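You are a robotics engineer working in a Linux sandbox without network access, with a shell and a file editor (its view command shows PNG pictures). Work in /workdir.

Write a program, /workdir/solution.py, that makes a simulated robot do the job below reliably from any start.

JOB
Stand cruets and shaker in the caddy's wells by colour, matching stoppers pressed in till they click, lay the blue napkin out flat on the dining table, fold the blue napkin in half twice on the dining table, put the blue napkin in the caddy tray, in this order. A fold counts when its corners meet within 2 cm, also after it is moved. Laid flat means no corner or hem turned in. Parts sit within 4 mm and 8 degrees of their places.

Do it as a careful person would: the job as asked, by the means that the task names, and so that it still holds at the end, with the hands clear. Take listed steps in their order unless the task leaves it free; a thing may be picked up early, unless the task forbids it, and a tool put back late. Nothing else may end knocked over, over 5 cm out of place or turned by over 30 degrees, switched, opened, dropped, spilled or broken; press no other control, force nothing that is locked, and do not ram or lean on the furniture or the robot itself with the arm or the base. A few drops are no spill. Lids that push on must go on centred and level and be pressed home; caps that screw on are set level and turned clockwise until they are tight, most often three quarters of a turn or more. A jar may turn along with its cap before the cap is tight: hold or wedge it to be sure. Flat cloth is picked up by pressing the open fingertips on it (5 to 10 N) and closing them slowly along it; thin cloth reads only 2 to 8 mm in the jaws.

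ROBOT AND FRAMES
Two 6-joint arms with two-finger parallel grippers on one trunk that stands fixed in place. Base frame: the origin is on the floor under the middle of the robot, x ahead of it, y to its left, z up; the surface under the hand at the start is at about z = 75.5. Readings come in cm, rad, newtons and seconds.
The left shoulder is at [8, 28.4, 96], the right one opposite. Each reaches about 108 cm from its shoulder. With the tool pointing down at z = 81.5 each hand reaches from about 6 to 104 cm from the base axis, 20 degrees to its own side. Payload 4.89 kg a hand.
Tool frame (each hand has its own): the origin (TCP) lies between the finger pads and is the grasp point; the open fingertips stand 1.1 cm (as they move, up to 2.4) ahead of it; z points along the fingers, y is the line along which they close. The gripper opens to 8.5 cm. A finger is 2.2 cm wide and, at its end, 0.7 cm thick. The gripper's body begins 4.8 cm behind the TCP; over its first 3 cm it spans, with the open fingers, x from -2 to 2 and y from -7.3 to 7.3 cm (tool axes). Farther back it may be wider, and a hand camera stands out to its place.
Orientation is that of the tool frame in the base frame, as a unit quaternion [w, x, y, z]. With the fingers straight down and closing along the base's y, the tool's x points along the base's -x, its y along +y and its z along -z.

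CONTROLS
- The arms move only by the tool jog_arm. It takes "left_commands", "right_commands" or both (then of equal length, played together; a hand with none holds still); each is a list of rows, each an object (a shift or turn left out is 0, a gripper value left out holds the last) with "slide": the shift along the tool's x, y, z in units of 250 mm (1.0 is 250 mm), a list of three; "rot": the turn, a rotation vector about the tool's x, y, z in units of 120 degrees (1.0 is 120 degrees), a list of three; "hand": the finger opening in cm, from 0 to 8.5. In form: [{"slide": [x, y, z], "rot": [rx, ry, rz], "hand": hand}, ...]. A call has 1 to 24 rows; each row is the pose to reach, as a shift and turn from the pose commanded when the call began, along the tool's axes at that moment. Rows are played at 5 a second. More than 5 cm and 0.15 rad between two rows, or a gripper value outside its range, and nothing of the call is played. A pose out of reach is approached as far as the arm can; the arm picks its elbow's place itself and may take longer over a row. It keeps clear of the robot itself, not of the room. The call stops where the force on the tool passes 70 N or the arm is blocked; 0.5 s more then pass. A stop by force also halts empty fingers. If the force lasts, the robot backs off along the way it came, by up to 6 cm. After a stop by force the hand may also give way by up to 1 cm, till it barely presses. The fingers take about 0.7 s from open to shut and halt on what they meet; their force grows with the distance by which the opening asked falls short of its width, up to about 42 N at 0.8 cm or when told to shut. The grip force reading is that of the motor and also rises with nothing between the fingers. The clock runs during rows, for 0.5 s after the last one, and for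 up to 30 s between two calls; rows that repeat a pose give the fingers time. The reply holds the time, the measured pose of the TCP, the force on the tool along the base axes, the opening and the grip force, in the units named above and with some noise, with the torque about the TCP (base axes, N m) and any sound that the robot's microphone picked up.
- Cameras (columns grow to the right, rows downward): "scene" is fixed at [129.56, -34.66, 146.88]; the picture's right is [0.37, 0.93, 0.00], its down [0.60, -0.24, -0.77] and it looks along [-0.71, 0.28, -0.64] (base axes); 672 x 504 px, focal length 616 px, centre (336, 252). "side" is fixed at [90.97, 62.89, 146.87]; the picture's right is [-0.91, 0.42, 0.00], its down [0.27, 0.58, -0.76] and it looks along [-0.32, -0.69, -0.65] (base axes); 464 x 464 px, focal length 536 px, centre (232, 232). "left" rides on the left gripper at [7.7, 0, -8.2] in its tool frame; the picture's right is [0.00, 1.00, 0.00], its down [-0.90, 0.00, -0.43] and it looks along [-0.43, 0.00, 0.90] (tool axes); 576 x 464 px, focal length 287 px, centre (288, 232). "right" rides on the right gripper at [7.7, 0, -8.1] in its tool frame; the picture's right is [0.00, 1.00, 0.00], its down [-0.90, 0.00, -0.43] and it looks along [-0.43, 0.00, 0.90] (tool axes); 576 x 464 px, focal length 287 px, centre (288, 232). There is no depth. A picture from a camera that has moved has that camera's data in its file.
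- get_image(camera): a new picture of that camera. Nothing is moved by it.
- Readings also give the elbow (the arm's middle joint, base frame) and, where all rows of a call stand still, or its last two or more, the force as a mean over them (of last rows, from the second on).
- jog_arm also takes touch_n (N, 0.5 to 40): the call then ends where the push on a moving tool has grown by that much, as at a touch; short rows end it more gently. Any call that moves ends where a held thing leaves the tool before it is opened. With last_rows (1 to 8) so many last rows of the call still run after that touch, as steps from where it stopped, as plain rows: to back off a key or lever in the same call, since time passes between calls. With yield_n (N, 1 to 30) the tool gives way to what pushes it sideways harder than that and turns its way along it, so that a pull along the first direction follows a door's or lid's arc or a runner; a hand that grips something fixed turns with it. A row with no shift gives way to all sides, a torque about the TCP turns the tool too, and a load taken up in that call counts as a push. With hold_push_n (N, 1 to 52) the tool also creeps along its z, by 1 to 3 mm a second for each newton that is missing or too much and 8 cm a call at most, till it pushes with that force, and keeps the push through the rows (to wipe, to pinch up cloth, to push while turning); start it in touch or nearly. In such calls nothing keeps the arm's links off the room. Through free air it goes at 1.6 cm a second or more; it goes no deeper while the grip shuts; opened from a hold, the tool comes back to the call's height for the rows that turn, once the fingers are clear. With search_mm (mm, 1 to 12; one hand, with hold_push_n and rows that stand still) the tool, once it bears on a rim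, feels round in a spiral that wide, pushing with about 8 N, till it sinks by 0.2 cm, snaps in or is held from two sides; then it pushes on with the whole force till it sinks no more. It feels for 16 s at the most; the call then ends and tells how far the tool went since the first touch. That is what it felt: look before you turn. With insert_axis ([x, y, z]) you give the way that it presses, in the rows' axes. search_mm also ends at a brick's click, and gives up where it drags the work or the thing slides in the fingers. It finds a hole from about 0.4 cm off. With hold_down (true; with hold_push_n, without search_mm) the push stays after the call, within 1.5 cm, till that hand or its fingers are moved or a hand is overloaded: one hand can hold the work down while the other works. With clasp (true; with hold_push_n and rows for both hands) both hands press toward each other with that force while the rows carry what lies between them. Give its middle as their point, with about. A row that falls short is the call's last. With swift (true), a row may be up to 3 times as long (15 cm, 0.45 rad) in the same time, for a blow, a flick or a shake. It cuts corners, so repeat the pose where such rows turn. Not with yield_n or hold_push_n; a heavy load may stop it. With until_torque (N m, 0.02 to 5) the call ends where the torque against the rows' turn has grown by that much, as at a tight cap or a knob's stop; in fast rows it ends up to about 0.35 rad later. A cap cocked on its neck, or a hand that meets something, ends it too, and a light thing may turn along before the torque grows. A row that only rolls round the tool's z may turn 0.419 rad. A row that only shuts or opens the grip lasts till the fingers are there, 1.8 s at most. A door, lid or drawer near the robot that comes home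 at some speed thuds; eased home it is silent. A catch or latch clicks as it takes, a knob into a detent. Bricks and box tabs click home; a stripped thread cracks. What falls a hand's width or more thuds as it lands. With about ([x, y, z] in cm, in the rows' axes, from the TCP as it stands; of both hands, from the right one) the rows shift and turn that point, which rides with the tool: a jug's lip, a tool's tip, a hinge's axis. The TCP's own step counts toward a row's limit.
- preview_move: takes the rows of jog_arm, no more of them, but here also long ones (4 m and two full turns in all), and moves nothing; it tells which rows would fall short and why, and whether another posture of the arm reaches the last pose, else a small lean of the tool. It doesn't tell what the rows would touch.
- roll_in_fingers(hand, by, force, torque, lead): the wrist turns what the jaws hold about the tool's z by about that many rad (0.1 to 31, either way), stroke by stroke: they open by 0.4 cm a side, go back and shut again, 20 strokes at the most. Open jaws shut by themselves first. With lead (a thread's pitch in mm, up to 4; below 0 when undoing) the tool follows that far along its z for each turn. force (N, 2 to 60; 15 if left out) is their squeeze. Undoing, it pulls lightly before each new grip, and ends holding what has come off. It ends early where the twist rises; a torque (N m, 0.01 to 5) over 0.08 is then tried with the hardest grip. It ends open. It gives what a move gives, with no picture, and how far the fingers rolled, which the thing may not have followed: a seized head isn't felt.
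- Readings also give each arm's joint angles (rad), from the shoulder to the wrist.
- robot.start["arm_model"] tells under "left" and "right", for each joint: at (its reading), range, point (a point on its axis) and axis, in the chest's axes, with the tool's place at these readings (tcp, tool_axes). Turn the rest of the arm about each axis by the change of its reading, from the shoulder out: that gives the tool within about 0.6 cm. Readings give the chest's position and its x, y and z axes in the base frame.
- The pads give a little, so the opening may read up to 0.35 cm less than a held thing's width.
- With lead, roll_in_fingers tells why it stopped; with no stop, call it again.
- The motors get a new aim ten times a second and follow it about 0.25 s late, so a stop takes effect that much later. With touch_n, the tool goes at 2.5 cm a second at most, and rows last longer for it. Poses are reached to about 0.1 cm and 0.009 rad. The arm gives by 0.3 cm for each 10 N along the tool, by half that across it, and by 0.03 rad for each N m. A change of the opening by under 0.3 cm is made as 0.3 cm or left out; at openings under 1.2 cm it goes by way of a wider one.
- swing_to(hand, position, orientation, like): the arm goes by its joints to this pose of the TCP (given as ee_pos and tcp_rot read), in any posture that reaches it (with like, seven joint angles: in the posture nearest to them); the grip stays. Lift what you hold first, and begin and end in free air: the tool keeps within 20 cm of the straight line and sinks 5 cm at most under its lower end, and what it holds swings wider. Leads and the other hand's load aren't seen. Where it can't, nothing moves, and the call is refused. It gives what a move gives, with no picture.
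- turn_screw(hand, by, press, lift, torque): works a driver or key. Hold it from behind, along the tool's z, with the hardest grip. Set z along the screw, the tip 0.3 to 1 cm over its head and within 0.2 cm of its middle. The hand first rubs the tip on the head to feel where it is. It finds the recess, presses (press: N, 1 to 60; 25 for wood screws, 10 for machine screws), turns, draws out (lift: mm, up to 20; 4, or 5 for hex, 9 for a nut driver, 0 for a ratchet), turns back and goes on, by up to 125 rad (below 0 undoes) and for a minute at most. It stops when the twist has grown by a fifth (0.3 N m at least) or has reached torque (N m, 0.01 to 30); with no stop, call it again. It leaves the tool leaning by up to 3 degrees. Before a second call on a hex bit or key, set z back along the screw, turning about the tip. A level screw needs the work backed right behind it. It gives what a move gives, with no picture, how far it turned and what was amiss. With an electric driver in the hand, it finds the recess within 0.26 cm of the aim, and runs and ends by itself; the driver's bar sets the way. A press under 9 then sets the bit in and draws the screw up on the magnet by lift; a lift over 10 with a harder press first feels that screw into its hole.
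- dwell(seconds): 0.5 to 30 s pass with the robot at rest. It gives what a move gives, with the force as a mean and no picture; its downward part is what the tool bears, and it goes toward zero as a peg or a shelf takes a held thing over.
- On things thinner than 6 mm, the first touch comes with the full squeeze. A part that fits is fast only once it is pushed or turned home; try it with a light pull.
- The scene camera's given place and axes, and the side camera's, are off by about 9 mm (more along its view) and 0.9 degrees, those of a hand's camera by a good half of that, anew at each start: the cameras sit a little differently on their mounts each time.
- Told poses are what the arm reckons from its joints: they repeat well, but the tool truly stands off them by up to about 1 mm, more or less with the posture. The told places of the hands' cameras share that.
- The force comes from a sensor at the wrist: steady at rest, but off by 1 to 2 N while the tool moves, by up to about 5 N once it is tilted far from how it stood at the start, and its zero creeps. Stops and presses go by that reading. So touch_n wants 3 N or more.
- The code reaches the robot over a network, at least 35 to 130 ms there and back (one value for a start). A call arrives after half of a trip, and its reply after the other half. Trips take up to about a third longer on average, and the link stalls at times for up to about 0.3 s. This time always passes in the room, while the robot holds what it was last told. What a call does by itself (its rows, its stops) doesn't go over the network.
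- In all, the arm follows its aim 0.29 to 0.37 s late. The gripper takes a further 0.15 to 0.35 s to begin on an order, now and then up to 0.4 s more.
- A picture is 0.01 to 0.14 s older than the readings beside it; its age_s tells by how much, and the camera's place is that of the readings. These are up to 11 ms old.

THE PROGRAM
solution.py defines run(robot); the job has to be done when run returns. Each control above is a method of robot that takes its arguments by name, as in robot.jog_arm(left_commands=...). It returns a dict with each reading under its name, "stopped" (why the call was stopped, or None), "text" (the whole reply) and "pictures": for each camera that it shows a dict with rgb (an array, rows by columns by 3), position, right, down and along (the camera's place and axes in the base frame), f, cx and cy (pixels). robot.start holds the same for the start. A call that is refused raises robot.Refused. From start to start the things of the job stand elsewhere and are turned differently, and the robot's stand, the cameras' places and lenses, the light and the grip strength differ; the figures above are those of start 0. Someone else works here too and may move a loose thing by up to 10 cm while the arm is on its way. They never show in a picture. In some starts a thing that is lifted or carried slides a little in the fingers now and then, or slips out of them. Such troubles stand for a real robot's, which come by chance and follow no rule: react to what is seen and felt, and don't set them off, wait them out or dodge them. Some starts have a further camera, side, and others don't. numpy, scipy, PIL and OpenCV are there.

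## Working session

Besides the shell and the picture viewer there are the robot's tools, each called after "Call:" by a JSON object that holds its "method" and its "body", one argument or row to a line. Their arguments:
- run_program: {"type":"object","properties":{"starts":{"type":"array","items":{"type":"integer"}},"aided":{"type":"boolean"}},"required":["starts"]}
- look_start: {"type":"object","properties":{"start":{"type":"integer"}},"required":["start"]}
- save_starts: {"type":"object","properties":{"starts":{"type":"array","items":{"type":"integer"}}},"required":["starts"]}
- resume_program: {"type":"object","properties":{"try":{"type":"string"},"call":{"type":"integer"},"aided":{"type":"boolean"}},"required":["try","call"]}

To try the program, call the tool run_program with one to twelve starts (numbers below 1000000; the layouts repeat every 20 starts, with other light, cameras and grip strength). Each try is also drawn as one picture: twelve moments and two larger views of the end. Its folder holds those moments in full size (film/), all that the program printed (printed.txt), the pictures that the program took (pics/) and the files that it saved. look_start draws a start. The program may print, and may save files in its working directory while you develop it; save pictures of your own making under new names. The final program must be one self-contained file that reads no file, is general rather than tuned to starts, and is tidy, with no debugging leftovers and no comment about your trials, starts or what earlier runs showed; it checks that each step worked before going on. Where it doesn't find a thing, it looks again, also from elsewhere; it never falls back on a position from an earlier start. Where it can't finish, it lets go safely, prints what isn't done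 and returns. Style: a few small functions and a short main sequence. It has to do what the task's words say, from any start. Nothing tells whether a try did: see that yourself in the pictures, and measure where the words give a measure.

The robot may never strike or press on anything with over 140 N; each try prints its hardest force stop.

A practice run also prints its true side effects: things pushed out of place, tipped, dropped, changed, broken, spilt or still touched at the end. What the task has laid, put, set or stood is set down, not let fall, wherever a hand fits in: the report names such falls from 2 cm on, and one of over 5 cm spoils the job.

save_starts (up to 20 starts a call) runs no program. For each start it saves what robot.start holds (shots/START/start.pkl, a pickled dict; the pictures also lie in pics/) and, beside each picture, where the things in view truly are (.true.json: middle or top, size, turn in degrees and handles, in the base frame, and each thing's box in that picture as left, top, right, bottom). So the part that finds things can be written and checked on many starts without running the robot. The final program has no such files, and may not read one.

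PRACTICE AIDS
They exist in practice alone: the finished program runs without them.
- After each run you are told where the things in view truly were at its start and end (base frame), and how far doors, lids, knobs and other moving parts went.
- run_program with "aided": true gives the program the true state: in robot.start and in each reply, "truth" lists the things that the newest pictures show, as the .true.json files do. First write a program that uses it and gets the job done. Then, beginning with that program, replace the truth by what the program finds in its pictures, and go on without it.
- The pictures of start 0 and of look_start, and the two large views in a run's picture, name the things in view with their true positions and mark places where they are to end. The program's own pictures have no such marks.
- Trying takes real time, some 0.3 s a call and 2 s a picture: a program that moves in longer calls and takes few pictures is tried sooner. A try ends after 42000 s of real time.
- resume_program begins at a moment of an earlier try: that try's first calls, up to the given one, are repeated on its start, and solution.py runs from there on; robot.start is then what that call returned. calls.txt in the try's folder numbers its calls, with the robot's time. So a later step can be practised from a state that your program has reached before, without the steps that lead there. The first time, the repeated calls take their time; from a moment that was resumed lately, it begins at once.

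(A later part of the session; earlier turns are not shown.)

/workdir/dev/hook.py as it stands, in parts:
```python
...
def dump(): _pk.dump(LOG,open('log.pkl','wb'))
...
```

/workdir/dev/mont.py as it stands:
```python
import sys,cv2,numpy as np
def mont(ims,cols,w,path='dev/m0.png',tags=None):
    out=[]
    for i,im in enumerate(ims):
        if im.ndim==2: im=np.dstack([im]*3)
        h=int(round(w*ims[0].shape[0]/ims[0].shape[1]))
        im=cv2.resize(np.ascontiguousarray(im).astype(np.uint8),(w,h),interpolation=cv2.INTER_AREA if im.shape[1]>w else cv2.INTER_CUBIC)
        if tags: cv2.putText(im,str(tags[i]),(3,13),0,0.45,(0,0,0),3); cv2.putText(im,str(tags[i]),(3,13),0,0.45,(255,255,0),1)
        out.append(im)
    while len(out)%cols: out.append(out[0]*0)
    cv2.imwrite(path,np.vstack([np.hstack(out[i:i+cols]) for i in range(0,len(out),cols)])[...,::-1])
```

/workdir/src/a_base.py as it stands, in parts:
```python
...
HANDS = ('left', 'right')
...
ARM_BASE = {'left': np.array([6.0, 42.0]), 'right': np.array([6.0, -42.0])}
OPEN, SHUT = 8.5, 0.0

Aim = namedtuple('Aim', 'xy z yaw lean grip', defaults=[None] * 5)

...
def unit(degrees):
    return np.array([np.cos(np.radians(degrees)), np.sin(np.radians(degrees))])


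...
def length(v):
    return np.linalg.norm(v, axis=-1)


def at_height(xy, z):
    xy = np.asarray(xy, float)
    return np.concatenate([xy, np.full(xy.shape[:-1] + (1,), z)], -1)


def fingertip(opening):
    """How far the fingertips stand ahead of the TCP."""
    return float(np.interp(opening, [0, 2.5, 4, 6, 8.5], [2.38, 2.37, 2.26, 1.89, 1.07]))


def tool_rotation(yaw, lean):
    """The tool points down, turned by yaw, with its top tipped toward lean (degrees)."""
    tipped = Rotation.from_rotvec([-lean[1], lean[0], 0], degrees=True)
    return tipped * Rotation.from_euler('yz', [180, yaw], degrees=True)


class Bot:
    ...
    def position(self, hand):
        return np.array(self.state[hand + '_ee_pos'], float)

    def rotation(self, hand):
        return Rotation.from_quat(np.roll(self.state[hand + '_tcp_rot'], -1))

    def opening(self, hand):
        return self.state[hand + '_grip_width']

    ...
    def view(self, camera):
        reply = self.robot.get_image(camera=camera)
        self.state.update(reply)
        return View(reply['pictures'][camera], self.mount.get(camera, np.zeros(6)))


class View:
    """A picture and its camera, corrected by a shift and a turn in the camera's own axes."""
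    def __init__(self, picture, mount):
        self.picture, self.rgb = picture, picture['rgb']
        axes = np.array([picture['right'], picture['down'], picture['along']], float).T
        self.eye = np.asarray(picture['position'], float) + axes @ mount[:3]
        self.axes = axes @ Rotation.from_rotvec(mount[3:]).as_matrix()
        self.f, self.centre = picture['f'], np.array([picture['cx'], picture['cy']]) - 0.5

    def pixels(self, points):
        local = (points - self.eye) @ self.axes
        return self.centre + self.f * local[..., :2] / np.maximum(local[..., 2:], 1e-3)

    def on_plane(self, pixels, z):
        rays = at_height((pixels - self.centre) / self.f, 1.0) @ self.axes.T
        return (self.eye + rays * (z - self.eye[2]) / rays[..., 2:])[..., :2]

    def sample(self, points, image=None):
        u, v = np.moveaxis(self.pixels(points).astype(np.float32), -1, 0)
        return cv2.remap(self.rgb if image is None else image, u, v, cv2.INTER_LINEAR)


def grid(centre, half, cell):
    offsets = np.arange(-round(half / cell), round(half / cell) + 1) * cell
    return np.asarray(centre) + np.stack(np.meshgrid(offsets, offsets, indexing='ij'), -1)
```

View /workdir/dev/m0.png

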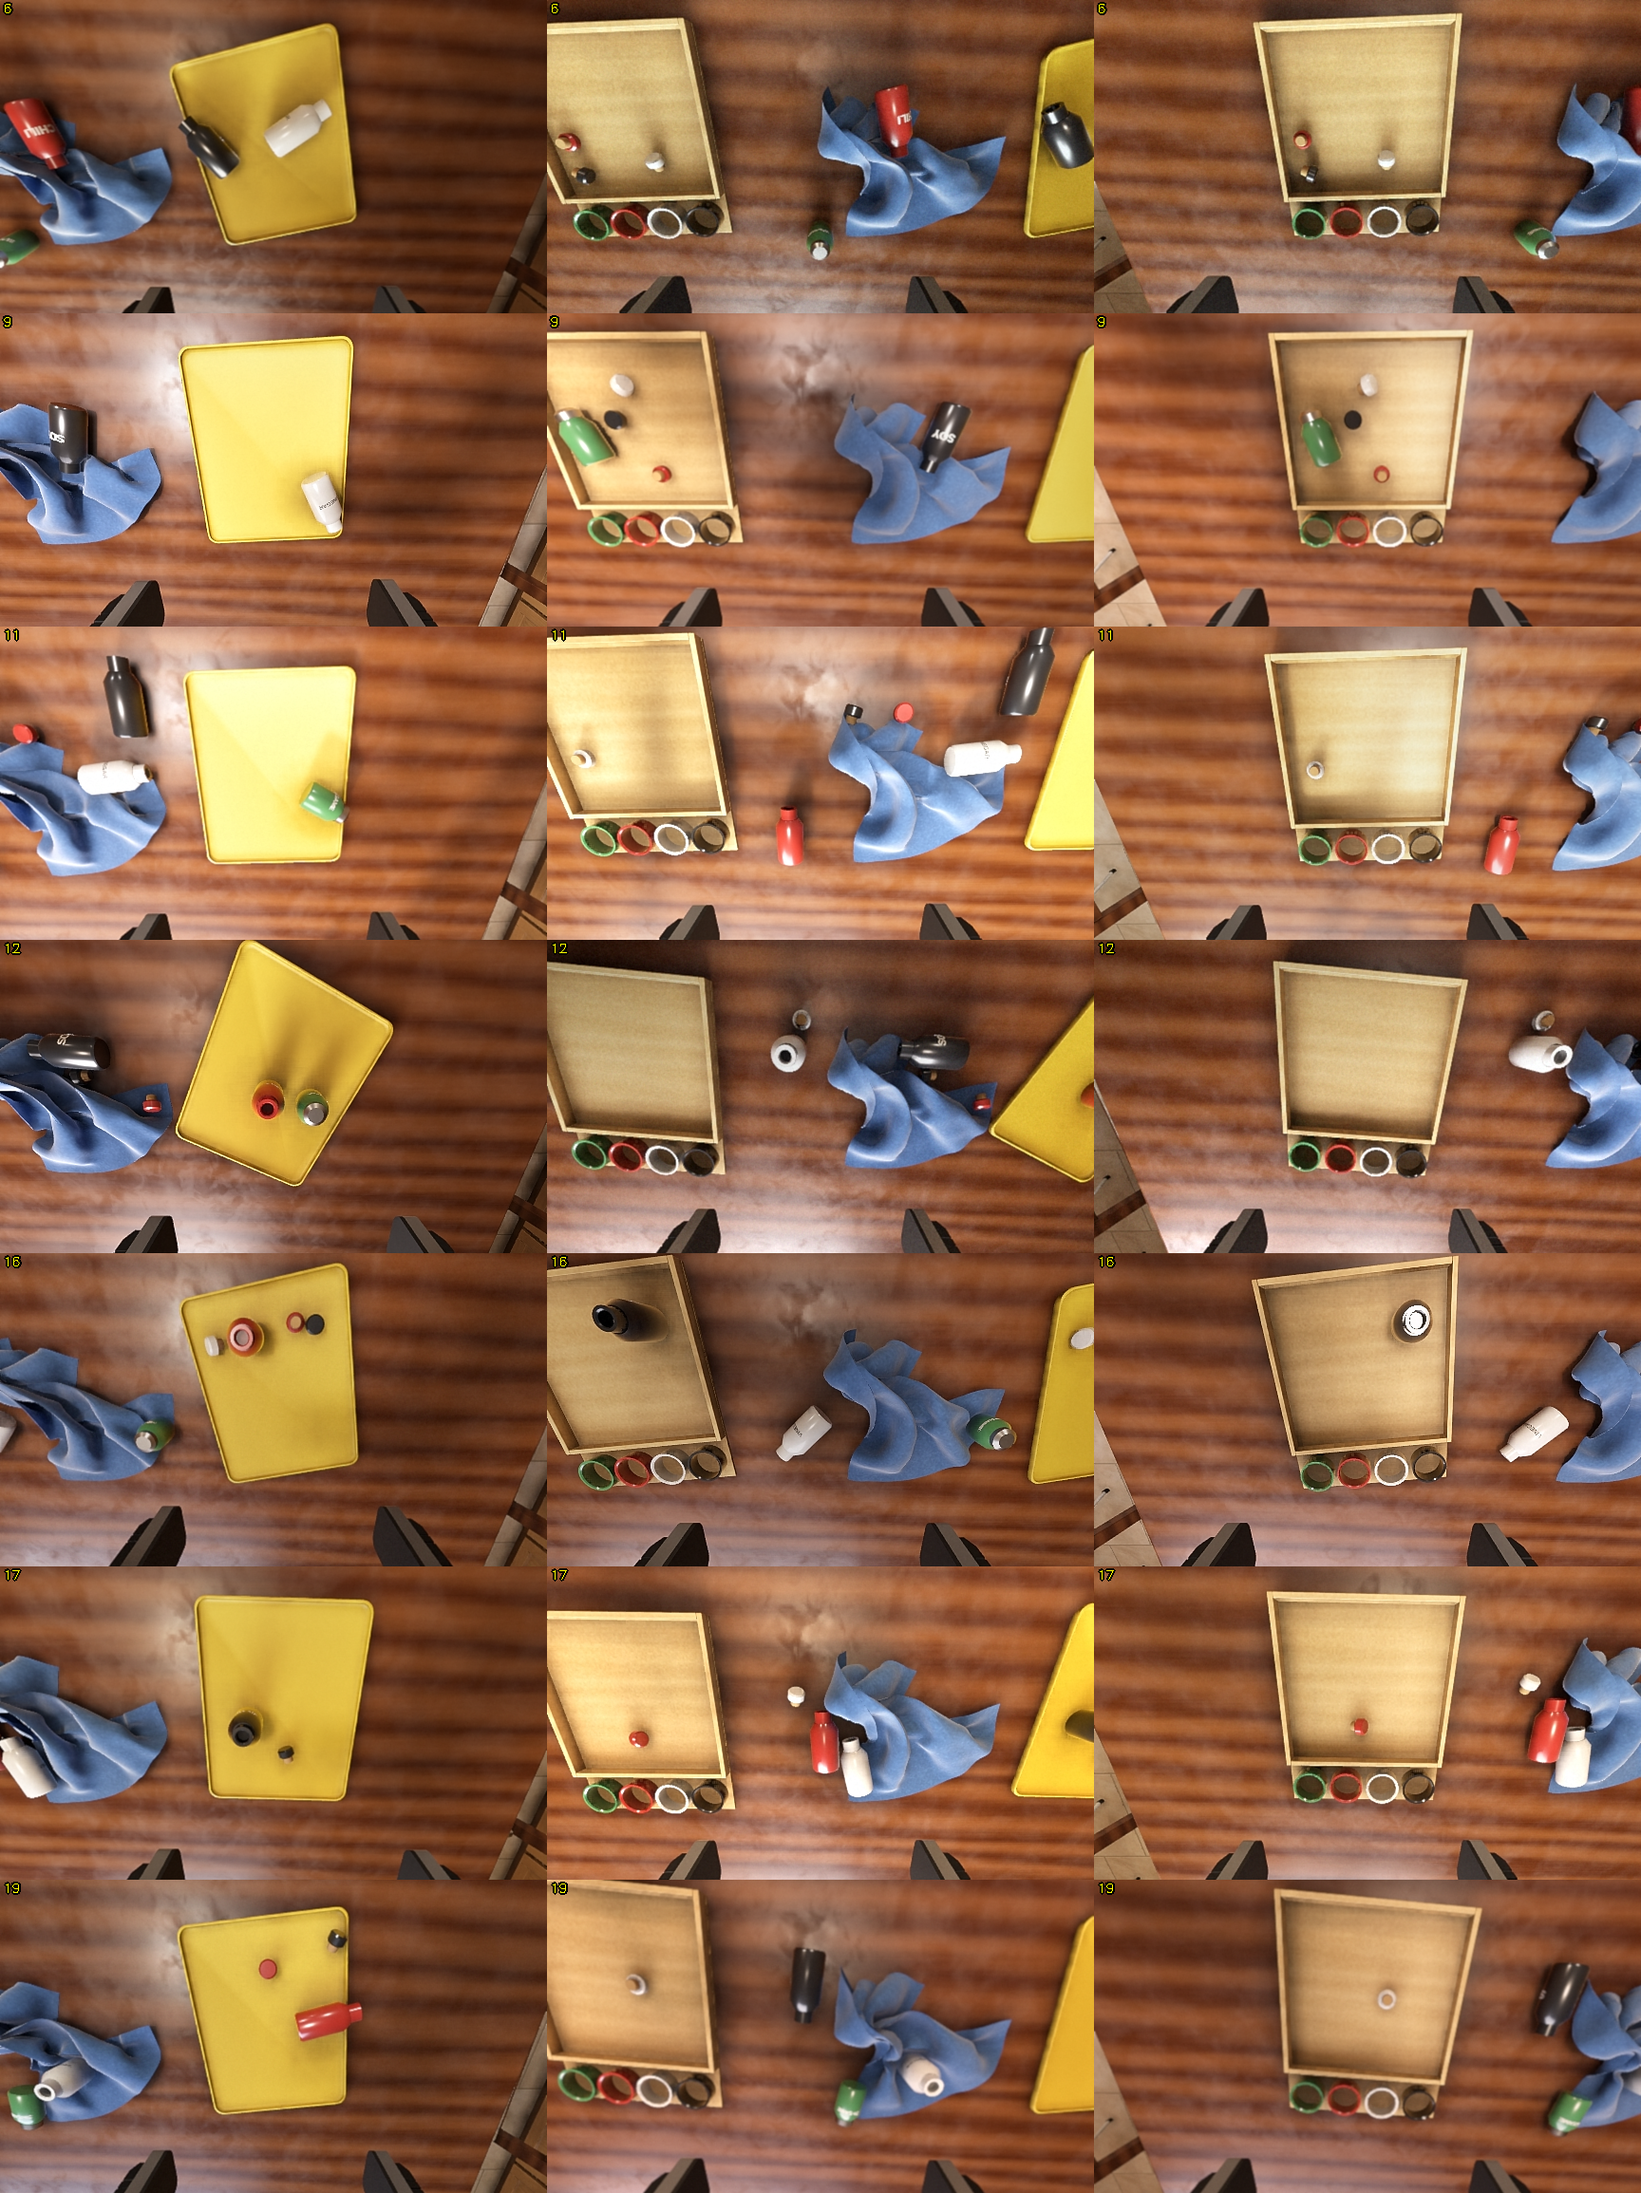

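```bash
cd /workdir; cat > src/b_find.py <<'E'


# Outlines of the parts: (height, radius) from the foot up, the span that has the part's
# colour, and the circles that show on top of it.
Shape = namedtuple('Shape', 'outline coloured rims')
CRUET = Shape([(0, 1.9), (5.4, 1.9), (6.6, 1.15), (8.0, 1.1)], (0, 8.0), (1.1, 0.68))
SHAKER = Shape([(0, 1.9), (4.1, 1.9), (5.0, 1.35), (5.9, 1.35), (6.4, 0.9)], (0, 5.0), (0.9,))
STOPPER = Shape([(0, 0.65), (0.8, 0.65), (0.8, 1.1), (2.0, 1.05)], (0.8, 2.0), (1.0,))

Sighting = namedtuple('Sighting', 'score xy tilt heading')


def ramp(values, zero, one):
    return np.clip((values - zero) / (one - zero), 0, 1)


def likeness(image, colour):
    """How much each pixel looks like the colour, from 0 to 1."""
    red, green, blue = np.moveaxis(cv2.GaussianBlur(image.astype(np.float32), (0, 0), 1), -1, 0)
    light = np.maximum(np.maximum(red, green), blue)
    warm = (red - blue) / (light + 12)
    if colour == 'red':
        return ramp((green - blue) / np.maximum(red - blue, 1), 0.24, 0.14) * ramp((red - green) / (light + 12), 0.2, 0.4)
    if colour == 'green':
        return ramp((green - np.maximum(red, blue)) / (light + 12), -0.05, 0.08)
    if colour == 'blue':
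        return ramp(-warm, 0.05, 0.2)
    if colour == 'yellow':
        return ramp((green - blue) / (light + 12), 0.35, 0.5) * ramp(green / (red + 1), 0.68, 0.76)
    grey = ramp(warm, 0.42, 0.22) * ramp(warm, -0.25, -0.1) * ramp((green - red) / (light + 12), 0.15, 0.08)
    return grey * (ramp(light, 90, 140) if colour == 'white' else ramp(light, 140, 90) * (light > 0))


def edges(image, floor):
    """Edge strength and doubled edge direction as complex numbers of size up to 1."""
    down, across = np.gradient(cv2.GaussianBlur(image.astype(np.float32), (0, 0), 1.1), axis=(0, 1))
    doubled = np.atleast_3d((down + 1j * across) ** 2).sum(2)
    size = np.sqrt(np.abs(doubled))
    return doubled / (size * (size + floor) + 1e-9)


def correlate(image, kernel):
    return sum(cv2.filter2D(part(image).astype(np.float32), -1, part(kernel).astype(np.float32),
                            borderType=cv2.BORDER_CONSTANT) for part in (np.real, np.imag))


def peak(scores):
    return np.unravel_index(np.argmax(scores), scores.shape)


def find_circles(view, near, z, radii, reach, cell=0.04):
    """Score and centre of the best set of level, concentric circles at height z."""
    points = grid(near, reach + max(radii) + 0.3, cell)
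    offsets = grid((0, 0), max(radii) + 0.2, cell) @ [1, 1j]
    weights = sum(np.exp(-0.5 * ((abs(offsets) - radius) / (1.5 * cell)) ** 2) for radius in radii)
    kernel = weights / weights.sum() * np.exp(2j * np.angle(offsets))
    scores = correlate(edges(16 * np.sqrt(view.sample(at_height(points, z))), 150 * cell), kernel)
    best = peak(scores * (length(points - near) <= reach))
    return scores[best], points[best]


def height_of(shape):
    return shape.outline[-1][0]


def middle_height(shape, tilt):
    """How high the middle of a part lies above what it rests on."""
    up, out = np.cos(np.radians(tilt)), np.sin(np.radians(tilt))
    return max(radius * out - (h - height_of(shape) / 2) * up for h, radius in shape.outline)


def draw(view, shape, middle, tilt, heading, half, cell):
    """The part as the view would show it on the level plane through its middle."""
    frame = Rotation.from_euler('yz', [tilt, heading], degrees=True)
    ring = np.array([unit(angle) for angle in range(0, 360, 15)])
    shades, paint = np.zeros((2,) + grid((0, 0), half, cell).shape[:2], np.float32)

    def fill(circles, shade, coloured):
        points = middle + frame.apply(np.vstack([at_height(ring * r, h - height_of(shape) / 2) for h, r in circles]))
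        flat = (view.on_plane(view.pixels(points), middle[2]) - middle[:2]) / cell + len(shades) // 2
        hull = cv2.convexHull(np.int32(16 * flat[:, ::-1]))
        cv2.fillConvexPoly(shades, hull, shade, shift=4)
        cv2.fillConvexPoly(paint, hull, float(coloured), shift=4)

    sections = list(zip(shape.outline, shape.outline[1:]))
    top_in_view = frame.apply([0, 0, 1]) @ (view.eye - middle) > 0
    for low, high in sections if top_in_view else sections[::-1]:
        coloured = shape.coloured[0] <= low[0] and high[0] <= shape.coloured[1] and max(low[1], high[1]) > 1
        fill([low, high], 1.0 if coloured else 2.0, coloured)
    if tilt == 0:
        for k, radius in enumerate(shape.rims):
            fill([(height_of(shape), radius)], 3.0 - 2 * k, k == 0 and shape is not SHAKER)
    return shades, paint


def match(view, shape, colour, near, floor, tilt, heading):
    """How well the part, posed like this, explains the picture about the place near."""
    cell, size = (0.07, 2.6) if shape is STOPPER else (0.14, 7.0)
    middle = at_height(near, floor + middle_height(shape, tilt))
    middle[:2] = view.on_plane(view.pixels(at_height(near, floor + shape.outline[0][1])), middle[2])
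    shades, paint = draw(view, shape, middle, tilt, heading, size, cell)
    around = cv2.dilate(np.uint8(shades > 0), np.ones((11, 11))) - cv2.dilate(np.uint8(shades > 0), np.ones((3, 3)))
    lines = edges(shades, 0.3)
    points = grid(middle[:2], 1.4 * size, cell)
    patch = view.sample(at_height(points, middle[2]))
    contrast = correlate(likeness(patch, colour), paint / paint.sum() - around / around.sum())
    outline = correlate(edges(16 * np.sqrt(patch), 4), lines / abs(lines).sum())
    scores = np.sqrt(ramp(contrast, 0, 1) * ramp(outline, 0, 0.7) ** 2) * (length(points - middle[:2]) < 0.4 * size)
    return Sighting(scores.max(), points[peak(scores)], tilt, heading)


def candidates(view, shape, colour, near, reach, floor, count=4):
    """Places within reach of near where the colour stands out at the part's size."""
    cell, radius = 0.2, max(r for _, r in shape.outline)
    points = grid(near, reach + 4, cell)
    like = likeness(view.sample(at_height(points, floor + shape.outline[0][1]), view.masked), colour)
    blobs = cv2.GaussianBlur(like, (0, 0), 0.6 * radius / cell) - cv2.GaussianBlur(like, (0, 0), 1.8 * radius / cell)
    blobs[length(points - near) > reach + 3] = 0
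    found = []
    while len(found) < count and blobs.max() > 0.06:
        found.append(points[peak(blobs)])
        blobs[length(points - found[-1]) < 1.6 * radius] = 0
    return found


def sight(view, shape, colour, near, reach, floor_at):
    """The part's most likely pose in the picture: standing, lying or on its head."""
    poses = [(0, 0)] + [(90, heading) for heading in range(0, 360, 20)]
    if shape is STOPPER:
        poses += [(180, 0)] + [(63, heading) for heading in range(0, 360, 20)]
    best = Sighting(0, np.asarray(near), 0, 0)
    for place in candidates(view, shape, colour, near, reach, floor_at(near)):
        for tilt, heading in poses:
            seen = match(view, shape, colour, place, floor_at(place), tilt, heading)
            best = seen if seen.score > best.score else best
    return best
E
python3 - <<'E'
import re
s=open('/workdir/src/a_base.py').read()
s=s.replace('''        return View(reply['pictures'][camera], self.mount.get(camera, np.zeros(6)))
''','''        view = View(reply['pictures'][camera], self.mount[camera])
        view.hide_fingers(self.position(camera), self.rotation(camera), self.opening(camera))
        return view
''')
s=s.replace('''self.picture, self.rgb = picture, picture['rgb']
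''','''self.picture, self.rgb, self.masked = picture, picture['rgb'], picture['rgb'].copy()
''')
s=s.replace('''    def pixels(self, points):''','''    def hide_fingers(self, position, rotation, opening):
        """Blacks out the camera's own hand in the masked copy of the picture."""
        gap, tip = opening / 2 - 0.3, fingertip(opening) + 0.3
        for side in (1, -1):
            box = [(x, side * y, z) for x in (-1.6, 1.6)
                   for y, z in ((gap, tip), (gap + 1.8, tip), (gap + 3.5, -1.5), (8, -4), (min(gap, 2), -4))]
            corners = self.pixels(position + rotation.apply(box))
            cv2.fillConvexPoly(self.masked, cv2.convexHull(np.int32(corners)), (0, 0, 0))

    def pixels(self, points):''')
open('/workdir/src/a_base.py','w').write(s)
E
cat > dev/ev.py <<'E'
import sys,pickle,glob,time; sys.path.insert(0,'/workdir/dev')
from mont import *
import os
for f in sorted(glob.glob('/workdir/src/[a-y]_*.py')): exec(compile(open(f).read(),f,'exec'))
cv2.setNumThreads(1)
NAMES={'soy cruet':(CRUET,'black'),'chili cruet':(CRUET,'red'),'vinegar cruet':(CRUET,'white'),'sesame shaker':(SHAKER,'green'),'black stopper':(STOPPER,'black'),'red stopper':(STOPPER,'red'),'white stopper':(STOPPER,'white')}
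def mkview(p,mount=None):
    v=View(p,p.get('mount',np.zeros(6)) if mount is None else mount)
    if 'posture' in p: v.hide_fingers(p['posture'][:3],tool_rotation(p['posture'][3],p['posture'][4:]),p['w'])
    elif 'pose' in p: v.hide_fingers(p['pose'][0],Rotation.from_matrix(p['pose'][1]),p['w'])
    return v
def inrect(t,xy):
    d=np.asarray(xy)-t['centre'][:2]; u=unit(t['yaw']); return abs(d@u)<t['size'][0]/2 and abs(d@[-u[1],u[0]])<t['size'][1]/2
def floorfn(L):
    R={}
    for p in L:
        for t in p['truth'] or []:
            if t['name'] in('table caddy','yellow drying tray'): R.setdefault(t['name'],t)
    return lambda xy: 76.05 if any(inrect(t,xy) for t in R.values()) else 75.5
def crop(v,xy,z,s=None,shape=None,half=6):
    im=v.sample(at_height(grid(xy,half,half/60),z)).copy()
    if s is not None:
        mid=at_height(s.xy,z); sh,_=draw(v,shape,mid,s.tilt,s.heading,half,half/60)
        e=(cv2.dilate(sh,np.ones((2,2)))!=sh); d=np.round((s.xy-xy)/(half/60)).astype(int); e=np.roll(e,d,(0,1)); im[e]=im[e]//2+[0,127,127]
    return im
E
cat > dev/t4.py <<'E'
from ev import *
from multiprocessing import Pool
def work(f):
    L=pickle.load(open(f,'rb')); fl=floorfn(L); out=[]
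    for i,p in enumerate(L):
        if p['cam'] not in HANDS or p['tag'].startswith(('held','side')): continue
        v=mkview(p)
        for t in p['truth']:
            n=t['name']
            if n not in NAMES or t['centre'][2]>81 or t['centre'][2]<70: continue
            if ' ' in p['tag'] and n not in p['tag']: continue
            if p['tag'] in('over','cal') and (i+len(n))%4: continue
            c=np.array(t['centre']); u=v.pixels(c)
            if not(40<u[0]<536 and 30<u[1]<400) or v.masked[int(u[1]),int(u[0])].sum()==0: continue
            t0=time.time(); s=sight(v,*NAMES[n],c[:2]+[3,-4],18,fl)
            out.append((f[14:25],i,n,t['tilt'],s,length(s.xy-c[:2]),time.time()-t0,crop(v,s.xy,fl(s.xy)+middle_height(NAMES[n][0],s.tilt),s,NAMES[n][0],3 if 'stop' in n else 6)))
    return out
if __name__=='__main__':
    R=sum(Pool(2).map(work,sorted(glob.glob('/workdir/runs/020_*/log.pkl'))),[])
    pickle.dump(R,open('/tmp/R.pkl','wb'))
    bad=[r for r in R if r[5]>1.6 or abs(r[3]-r[4].tilt)>30]; good=[r for r in R if not(r[5]>1.6 or abs(r[3]-r[4].tilt)>30)]
    print(len(R),len(bad),np.mean([r[6] for r in R]))
    for n in NAMES: print(n,np.percentile([r[4].score for r in good if r[2]==n],[0,10,50,90]).round(2),sorted(round(float(r[4].score),2) for r in bad if r[2]==n))
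    mont([r[7] for r in bad[:72]],12,150,tags=[f"{r[0][9:]} {r[1]} {r[2][:3]}{r[2].split()[1][0]} {r[3]}>{r[4].tilt}" for r in bad])
E
cd dev; time python3 t4.py
```

```text
249 66 0.979646247074786
soy cruet [0.31 0.38 0.5  0.61] [0.1, 0.11, 0.26, 0.32]
chili cruet [0.34 0.46 0.61 0.75] [0.43, 0.44]
vinegar cruet [0.46 0.65 0.78 0.88] []
sesame shaker [0.25 0.45 0.52 0.59] [0.67]
black stopper [0.31 0.35 0.62 0.72] [0.01, 0.02, 0.04, 0.06, 0.07, 0.07, 0.07, 0.09, 0.1, 0.12, 0.14, 0.15, 0.2, 0.21, 0.22, 0.24, 0.26, 0.29, 0.3, 0.37, 0.44, 0.49, 0.5, 0.64, 0.67, 0.74]
red stopper [0.32 0.47 0.77 0.95] [0.0, 0.11, 0.12, 0.14, 0.15, 0.17, 0.18, 0.29, 0.35, 0.36, 0.41, 0.57, 0.59, 0.61, 0.67, 0.76]
white stopper [0.36 0.48 0.64 0.87] [0.14, 0.19, 0.2, 0.23, 0.23, 0.27, 0.32, 0.32, 0.34, 0.36, 0.6, 0.66, 0.68, 0.69, 0.69, 0.83, 0.84]
real	2m16.004s
user	4m2.436s
sys	0m0.760s
```

View /workdir/dev/m0.png

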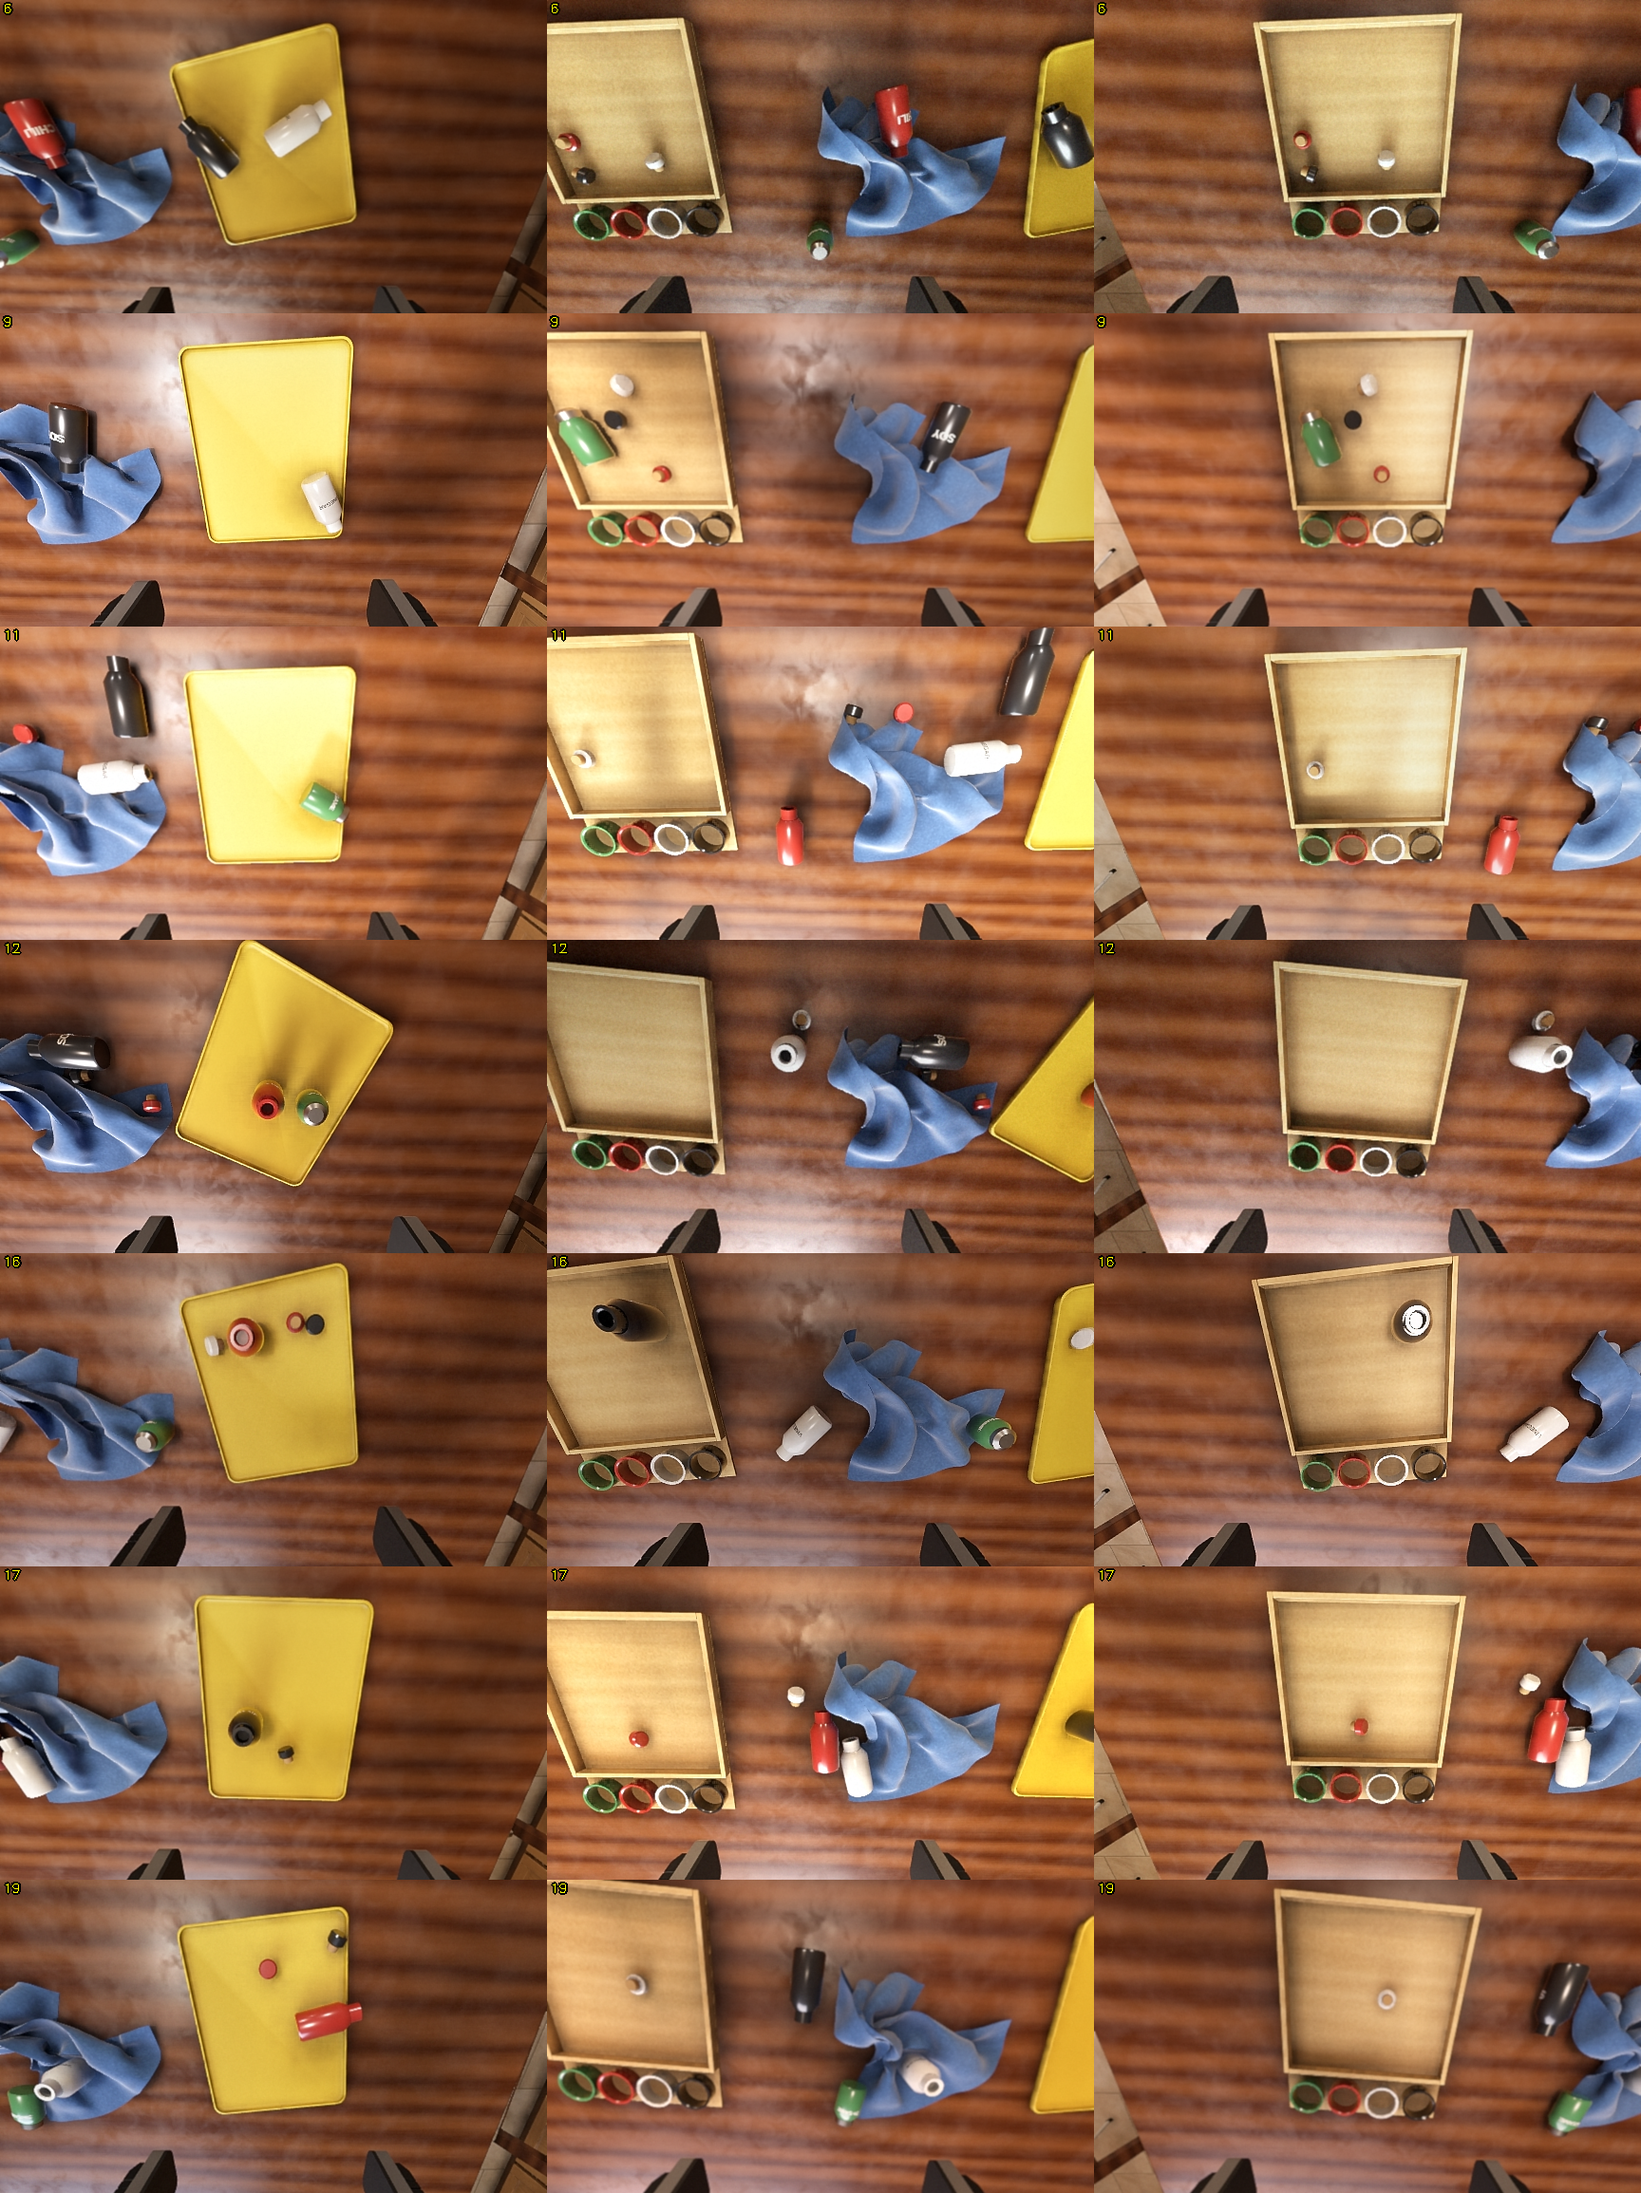

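```bash
cd /workdir/dev; sed -i "s#path='dev/m0.png'#path='/workdir/dev/m0.png'#" mont.py; python3 - <<'E'
from ev import *
R=pickle.load(open('/tmp/R.pkl','rb'))
bad=[r for r in R if r[5]>1.6 or abs(r[3]-r[4].tilt)>30]
mont([r[7] for r in bad[:72]],11,140,tags=[f"{r[0][9:]} {r[1]} {r[2][:3]}{r[2].split()[1][0]} {r[3]}>{r[4].tilt}" for r in bad])
E
```

```text
(no output)
```

View /workdir/dev/m0.png

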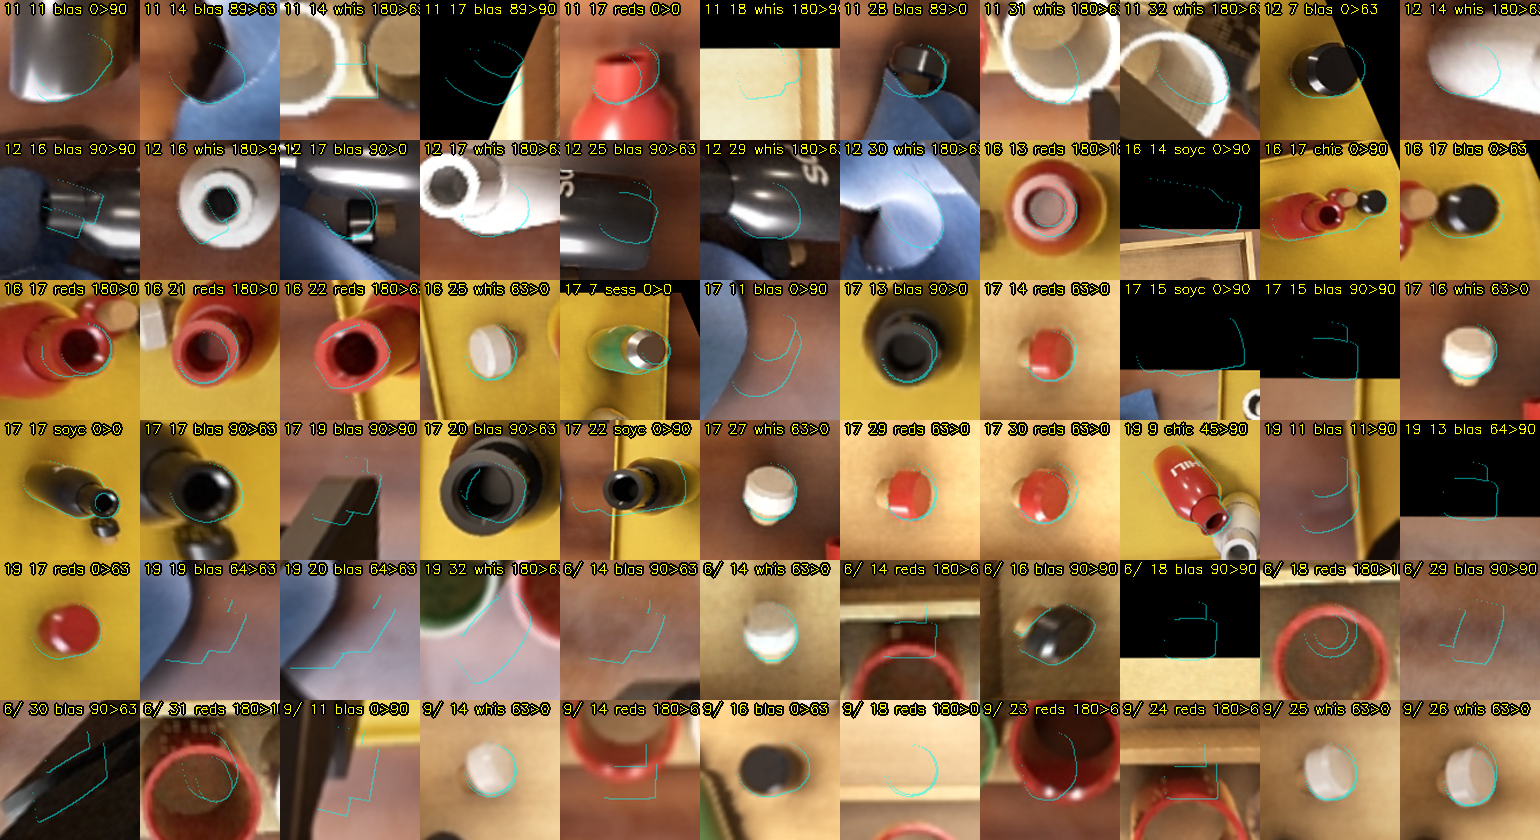

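```bash
cd /workdir; python3 - <<'E'
s=open('src/b_find.py').read()
i=s.index('def draw(')
s=s[:i]+'''def draw(view, shape, middle, tilt, heading, plane, cell):
    """Shades of the part's faces, and its coloured area, as seen on a level grid of points."""
    frame = Rotation.from_euler('yz', [tilt, heading], degrees=True)
    ring = unit(np.arange(0, 360, 15)).T
    shades, paint = np.zeros((2,) + plane.shape[:2], np.float32)

    def fill(circles, shade, coloured):
        points = middle + frame.apply(np.vstack([at_height(ring * r, h - height_of(shape) / 2) for h, r in circles]))
        flat = (view.on_plane(view.pixels(points), plane[0, 0, 2]) - plane[0, 0, :2]) / cell
        hull = cv2.convexHull(np.int32(16 * flat[:, ::-1]))
        cv2.fillConvexPoly(shades, hull, shade, shift=4)
        cv2.fillConvexPoly(paint, hull, float(coloured), shift=4)

    sections = list(zip(shape.outline, shape.outline[1:]))
    top_in_view = frame.apply([0, 0, 1]) @ (view.eye - middle) > 0
    for low, high in sections if top_in_view else sections[::-1]:
        coloured = shape.coloured[0] <= low[0] and high[0] <= shape.coloured[1]
        fill([low, high], 1.0 if coloured else 2.0, coloured)
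    for k, radius in enumerate(shape.rims if top_in_view else ()):
        fill([(height_of(shape), radius)], 2.0 - k, k == 0 and shape is not SHAKER)
    return shades, paint


def match(view, shape, colour, place, floor, poses):
    """Which of the poses best explains the colour and the edges about a place."""
    cell, size = (0.07, 3.2) if shape is STOPPER else (0.14, 8.5)
    plane = at_height(grid(place, size, cell), floor + shape.outline[0][1])
    like, seen = likeness(view.sample(plane, view.masked), colour), edges(16 * np.sqrt(view.sample(plane)), 4)
    pixels, close = view.pixels(plane), length(plane[..., :2] - place) < 0.3 * size
    sightings = []
    for tilt, heading in poses:
        z = floor + middle_height(shape, tilt)
        middle = at_height(view.on_plane(pixels[len(pixels) // 2, len(pixels) // 2], z), z)
        shades, paint = draw(view, shape, middle, tilt, heading, plane, cell)
        wide, narrow = (cv2.dilate(np.float32(shades > 0), np.ones((n, n))) for n in (11, 3))
        lines = edges(shades, 0.1)
        contrast = correlate(like, paint / paint.sum() - (wide - narrow) / (wide - narrow).sum())
        scores = np.sqrt(ramp(contrast, 0, 1)) * correlate(seen, lines / abs(lines).sum()) * close
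        sightings.append(Sighting(scores.max(), view.on_plane(pixels[peak(scores)], z), tilt, heading))
    return max(sightings, key=lambda sighting: sighting.score)


def candidates(view, shape, colour, near, reach, floor):
    """Places within reach of near where the colour stands out at the part's size."""
    cell, radius = 0.2, max(r for _, r in shape.outline)
    points = grid(near, reach + 4, cell)
    like = likeness(view.sample(at_height(points, floor + shape.outline[0][1]), view.masked), colour)
    blobs = cv2.GaussianBlur(like, (0, 0), 0.7 * radius / cell) - cv2.GaussianBlur(like, (0, 0), 1.6 * radius / cell)
    blobs *= (blobs == cv2.dilate(blobs, np.ones((9, 9)))) * (length(points - near) < reach + 3)
    return points[blobs > 0.05][np.argsort(-blobs[blobs > 0.05])[:8]]


def sight(view, shape, colour, near, reach, floor_at, allowed=lambda xy: True):
    """The part's most likely pose in the picture: standing, lying or on its head."""
    level, slanted = ((0, 180), (63, 90)) if shape is STOPPER else ((0,), (90,))

    def poses(headings):
        return [(tilt, 0) for tilt in level] + [(tilt, heading) for tilt in slanted for heading in headings]

    rough = [(match(view, shape, colour, place, floor_at(place), poses(range(0, 360, 30))), place)
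             for place in candidates(view, shape, colour, near, reach, floor_at(near))]
    rough = [pair for pair in rough if allowed(pair[0].xy)]
    if not rough:
        return Sighting(0, np.asarray(near), 0, 0)
    best = max(rough, key=lambda pair: pair[0].score)[0]
    middle = at_height(best.xy, floor_at(best.xy) + middle_height(shape, best.tilt))
    place = view.on_plane(view.pixels(middle), floor_at(best.xy) + shape.outline[0][1])
    return match(view, shape, colour, place, floor_at(best.xy), poses(range(0, 360, 10)))
'''
s=s.replace("STOPPER = Shape([(0, 0.65), (0.8, 0.65), (0.8, 1.1), (2.0, 1.05)], (0.8, 2.0), (1.0,))","STOPPER = Shape([(0, 0.65), (0.8, 0.65), (0.81, 1.1), (1.75, 1.1), (2.0, 0.92)], (0.8, 2.0), (0.92,))")
s=s.replace(" * (light > 0))",")")
open('src/b_find.py','w').write(s)
s=open('src/a_base.py').read()
s=s.replace("u, v, cv2.INTER_LINEAR)","u, v, cv2.INTER_LINEAR, borderValue=BLANK)").replace("np.int32(corners)), (0, 0, 0))","np.int32(corners)), BLANK)").replace("Blacks out","Paints over")
s=s.replace("OPEN, SHUT = 8.5, 0.0\n","OPEN, SHUT = 8.5, 0.0\nBLANK = (120, 65, 35)\n")
open('src/a_base.py','w').write(s)
s=open('dev/ev.py').read()
i=s.index('def crop')
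s=s[:i]+'''def crop(v,xy,z,s=None,shape=None,half=6):
    G=at_height(grid(xy,half,half/60),z); im=v.sample(G).copy()
    if s is not None:
        sh,_=draw(v,shape,at_height(s.xy,z),s.tilt,s.heading,G,half/60)
        e=(cv2.dilate(sh,np.ones((2,2)))!=cv2.erode(sh,np.ones((2,2)))); im[e]=im[e]//2+[0,127,127]
    return im
'''
open('dev/ev.py','w').write(s)
s=open('dev/t4.py').read()
s=s.replace("v.masked[int(u[1]),int(u[0])].sum()==0","tuple(v.masked[int(u[1]),int(u[0])])==BLANK")
s=s.replace("c[:2]+[3,-4],18,fl)","c[:2]+[3,-4],18,fl,lambda xy:'stop' not in n or all(length(xy-o['centre'][:2])>4.5 or length(xy-c[:2])<1.5 for o in p['truth'] if o['name'] in NAMES and 'stop' not in o['name']))")
s=s.replace("bad[:72]],12,150","bad[:66]],11,140")
open('dev/t4.py','w').write(s)
E
cd dev; time python3 t4.py
```

```text
249 34 0.8894008077292078
soy cruet [0.14 0.25 0.36 0.41] [0.06, 0.23]
chili cruet [0.23 0.3  0.41 0.49] [0.37]
vinegar cruet [0.31 0.43 0.54 0.61] []
sesame shaker [0.17 0.3  0.35 0.4 ] [0.44]
black stopper [0.19 0.2  0.3  0.46] [0.21, 0.22, 0.24, 0.27, 0.35, 0.37, 0.46]
red stopper [0.23 0.25 0.46 0.63] [0.0, 0.0, 0.05, 0.08, 0.08, 0.09, 0.11, 0.12, 0.14, 0.26, 0.38, 0.45]
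white stopper [0.28 0.37 0.44 0.58] [0.13, 0.13, 0.13, 0.16, 0.18, 0.23, 0.42, 0.42, 0.43, 0.46, 0.53]
real	1m59.274s
user	3m40.195s
sys	0m0.738s
```

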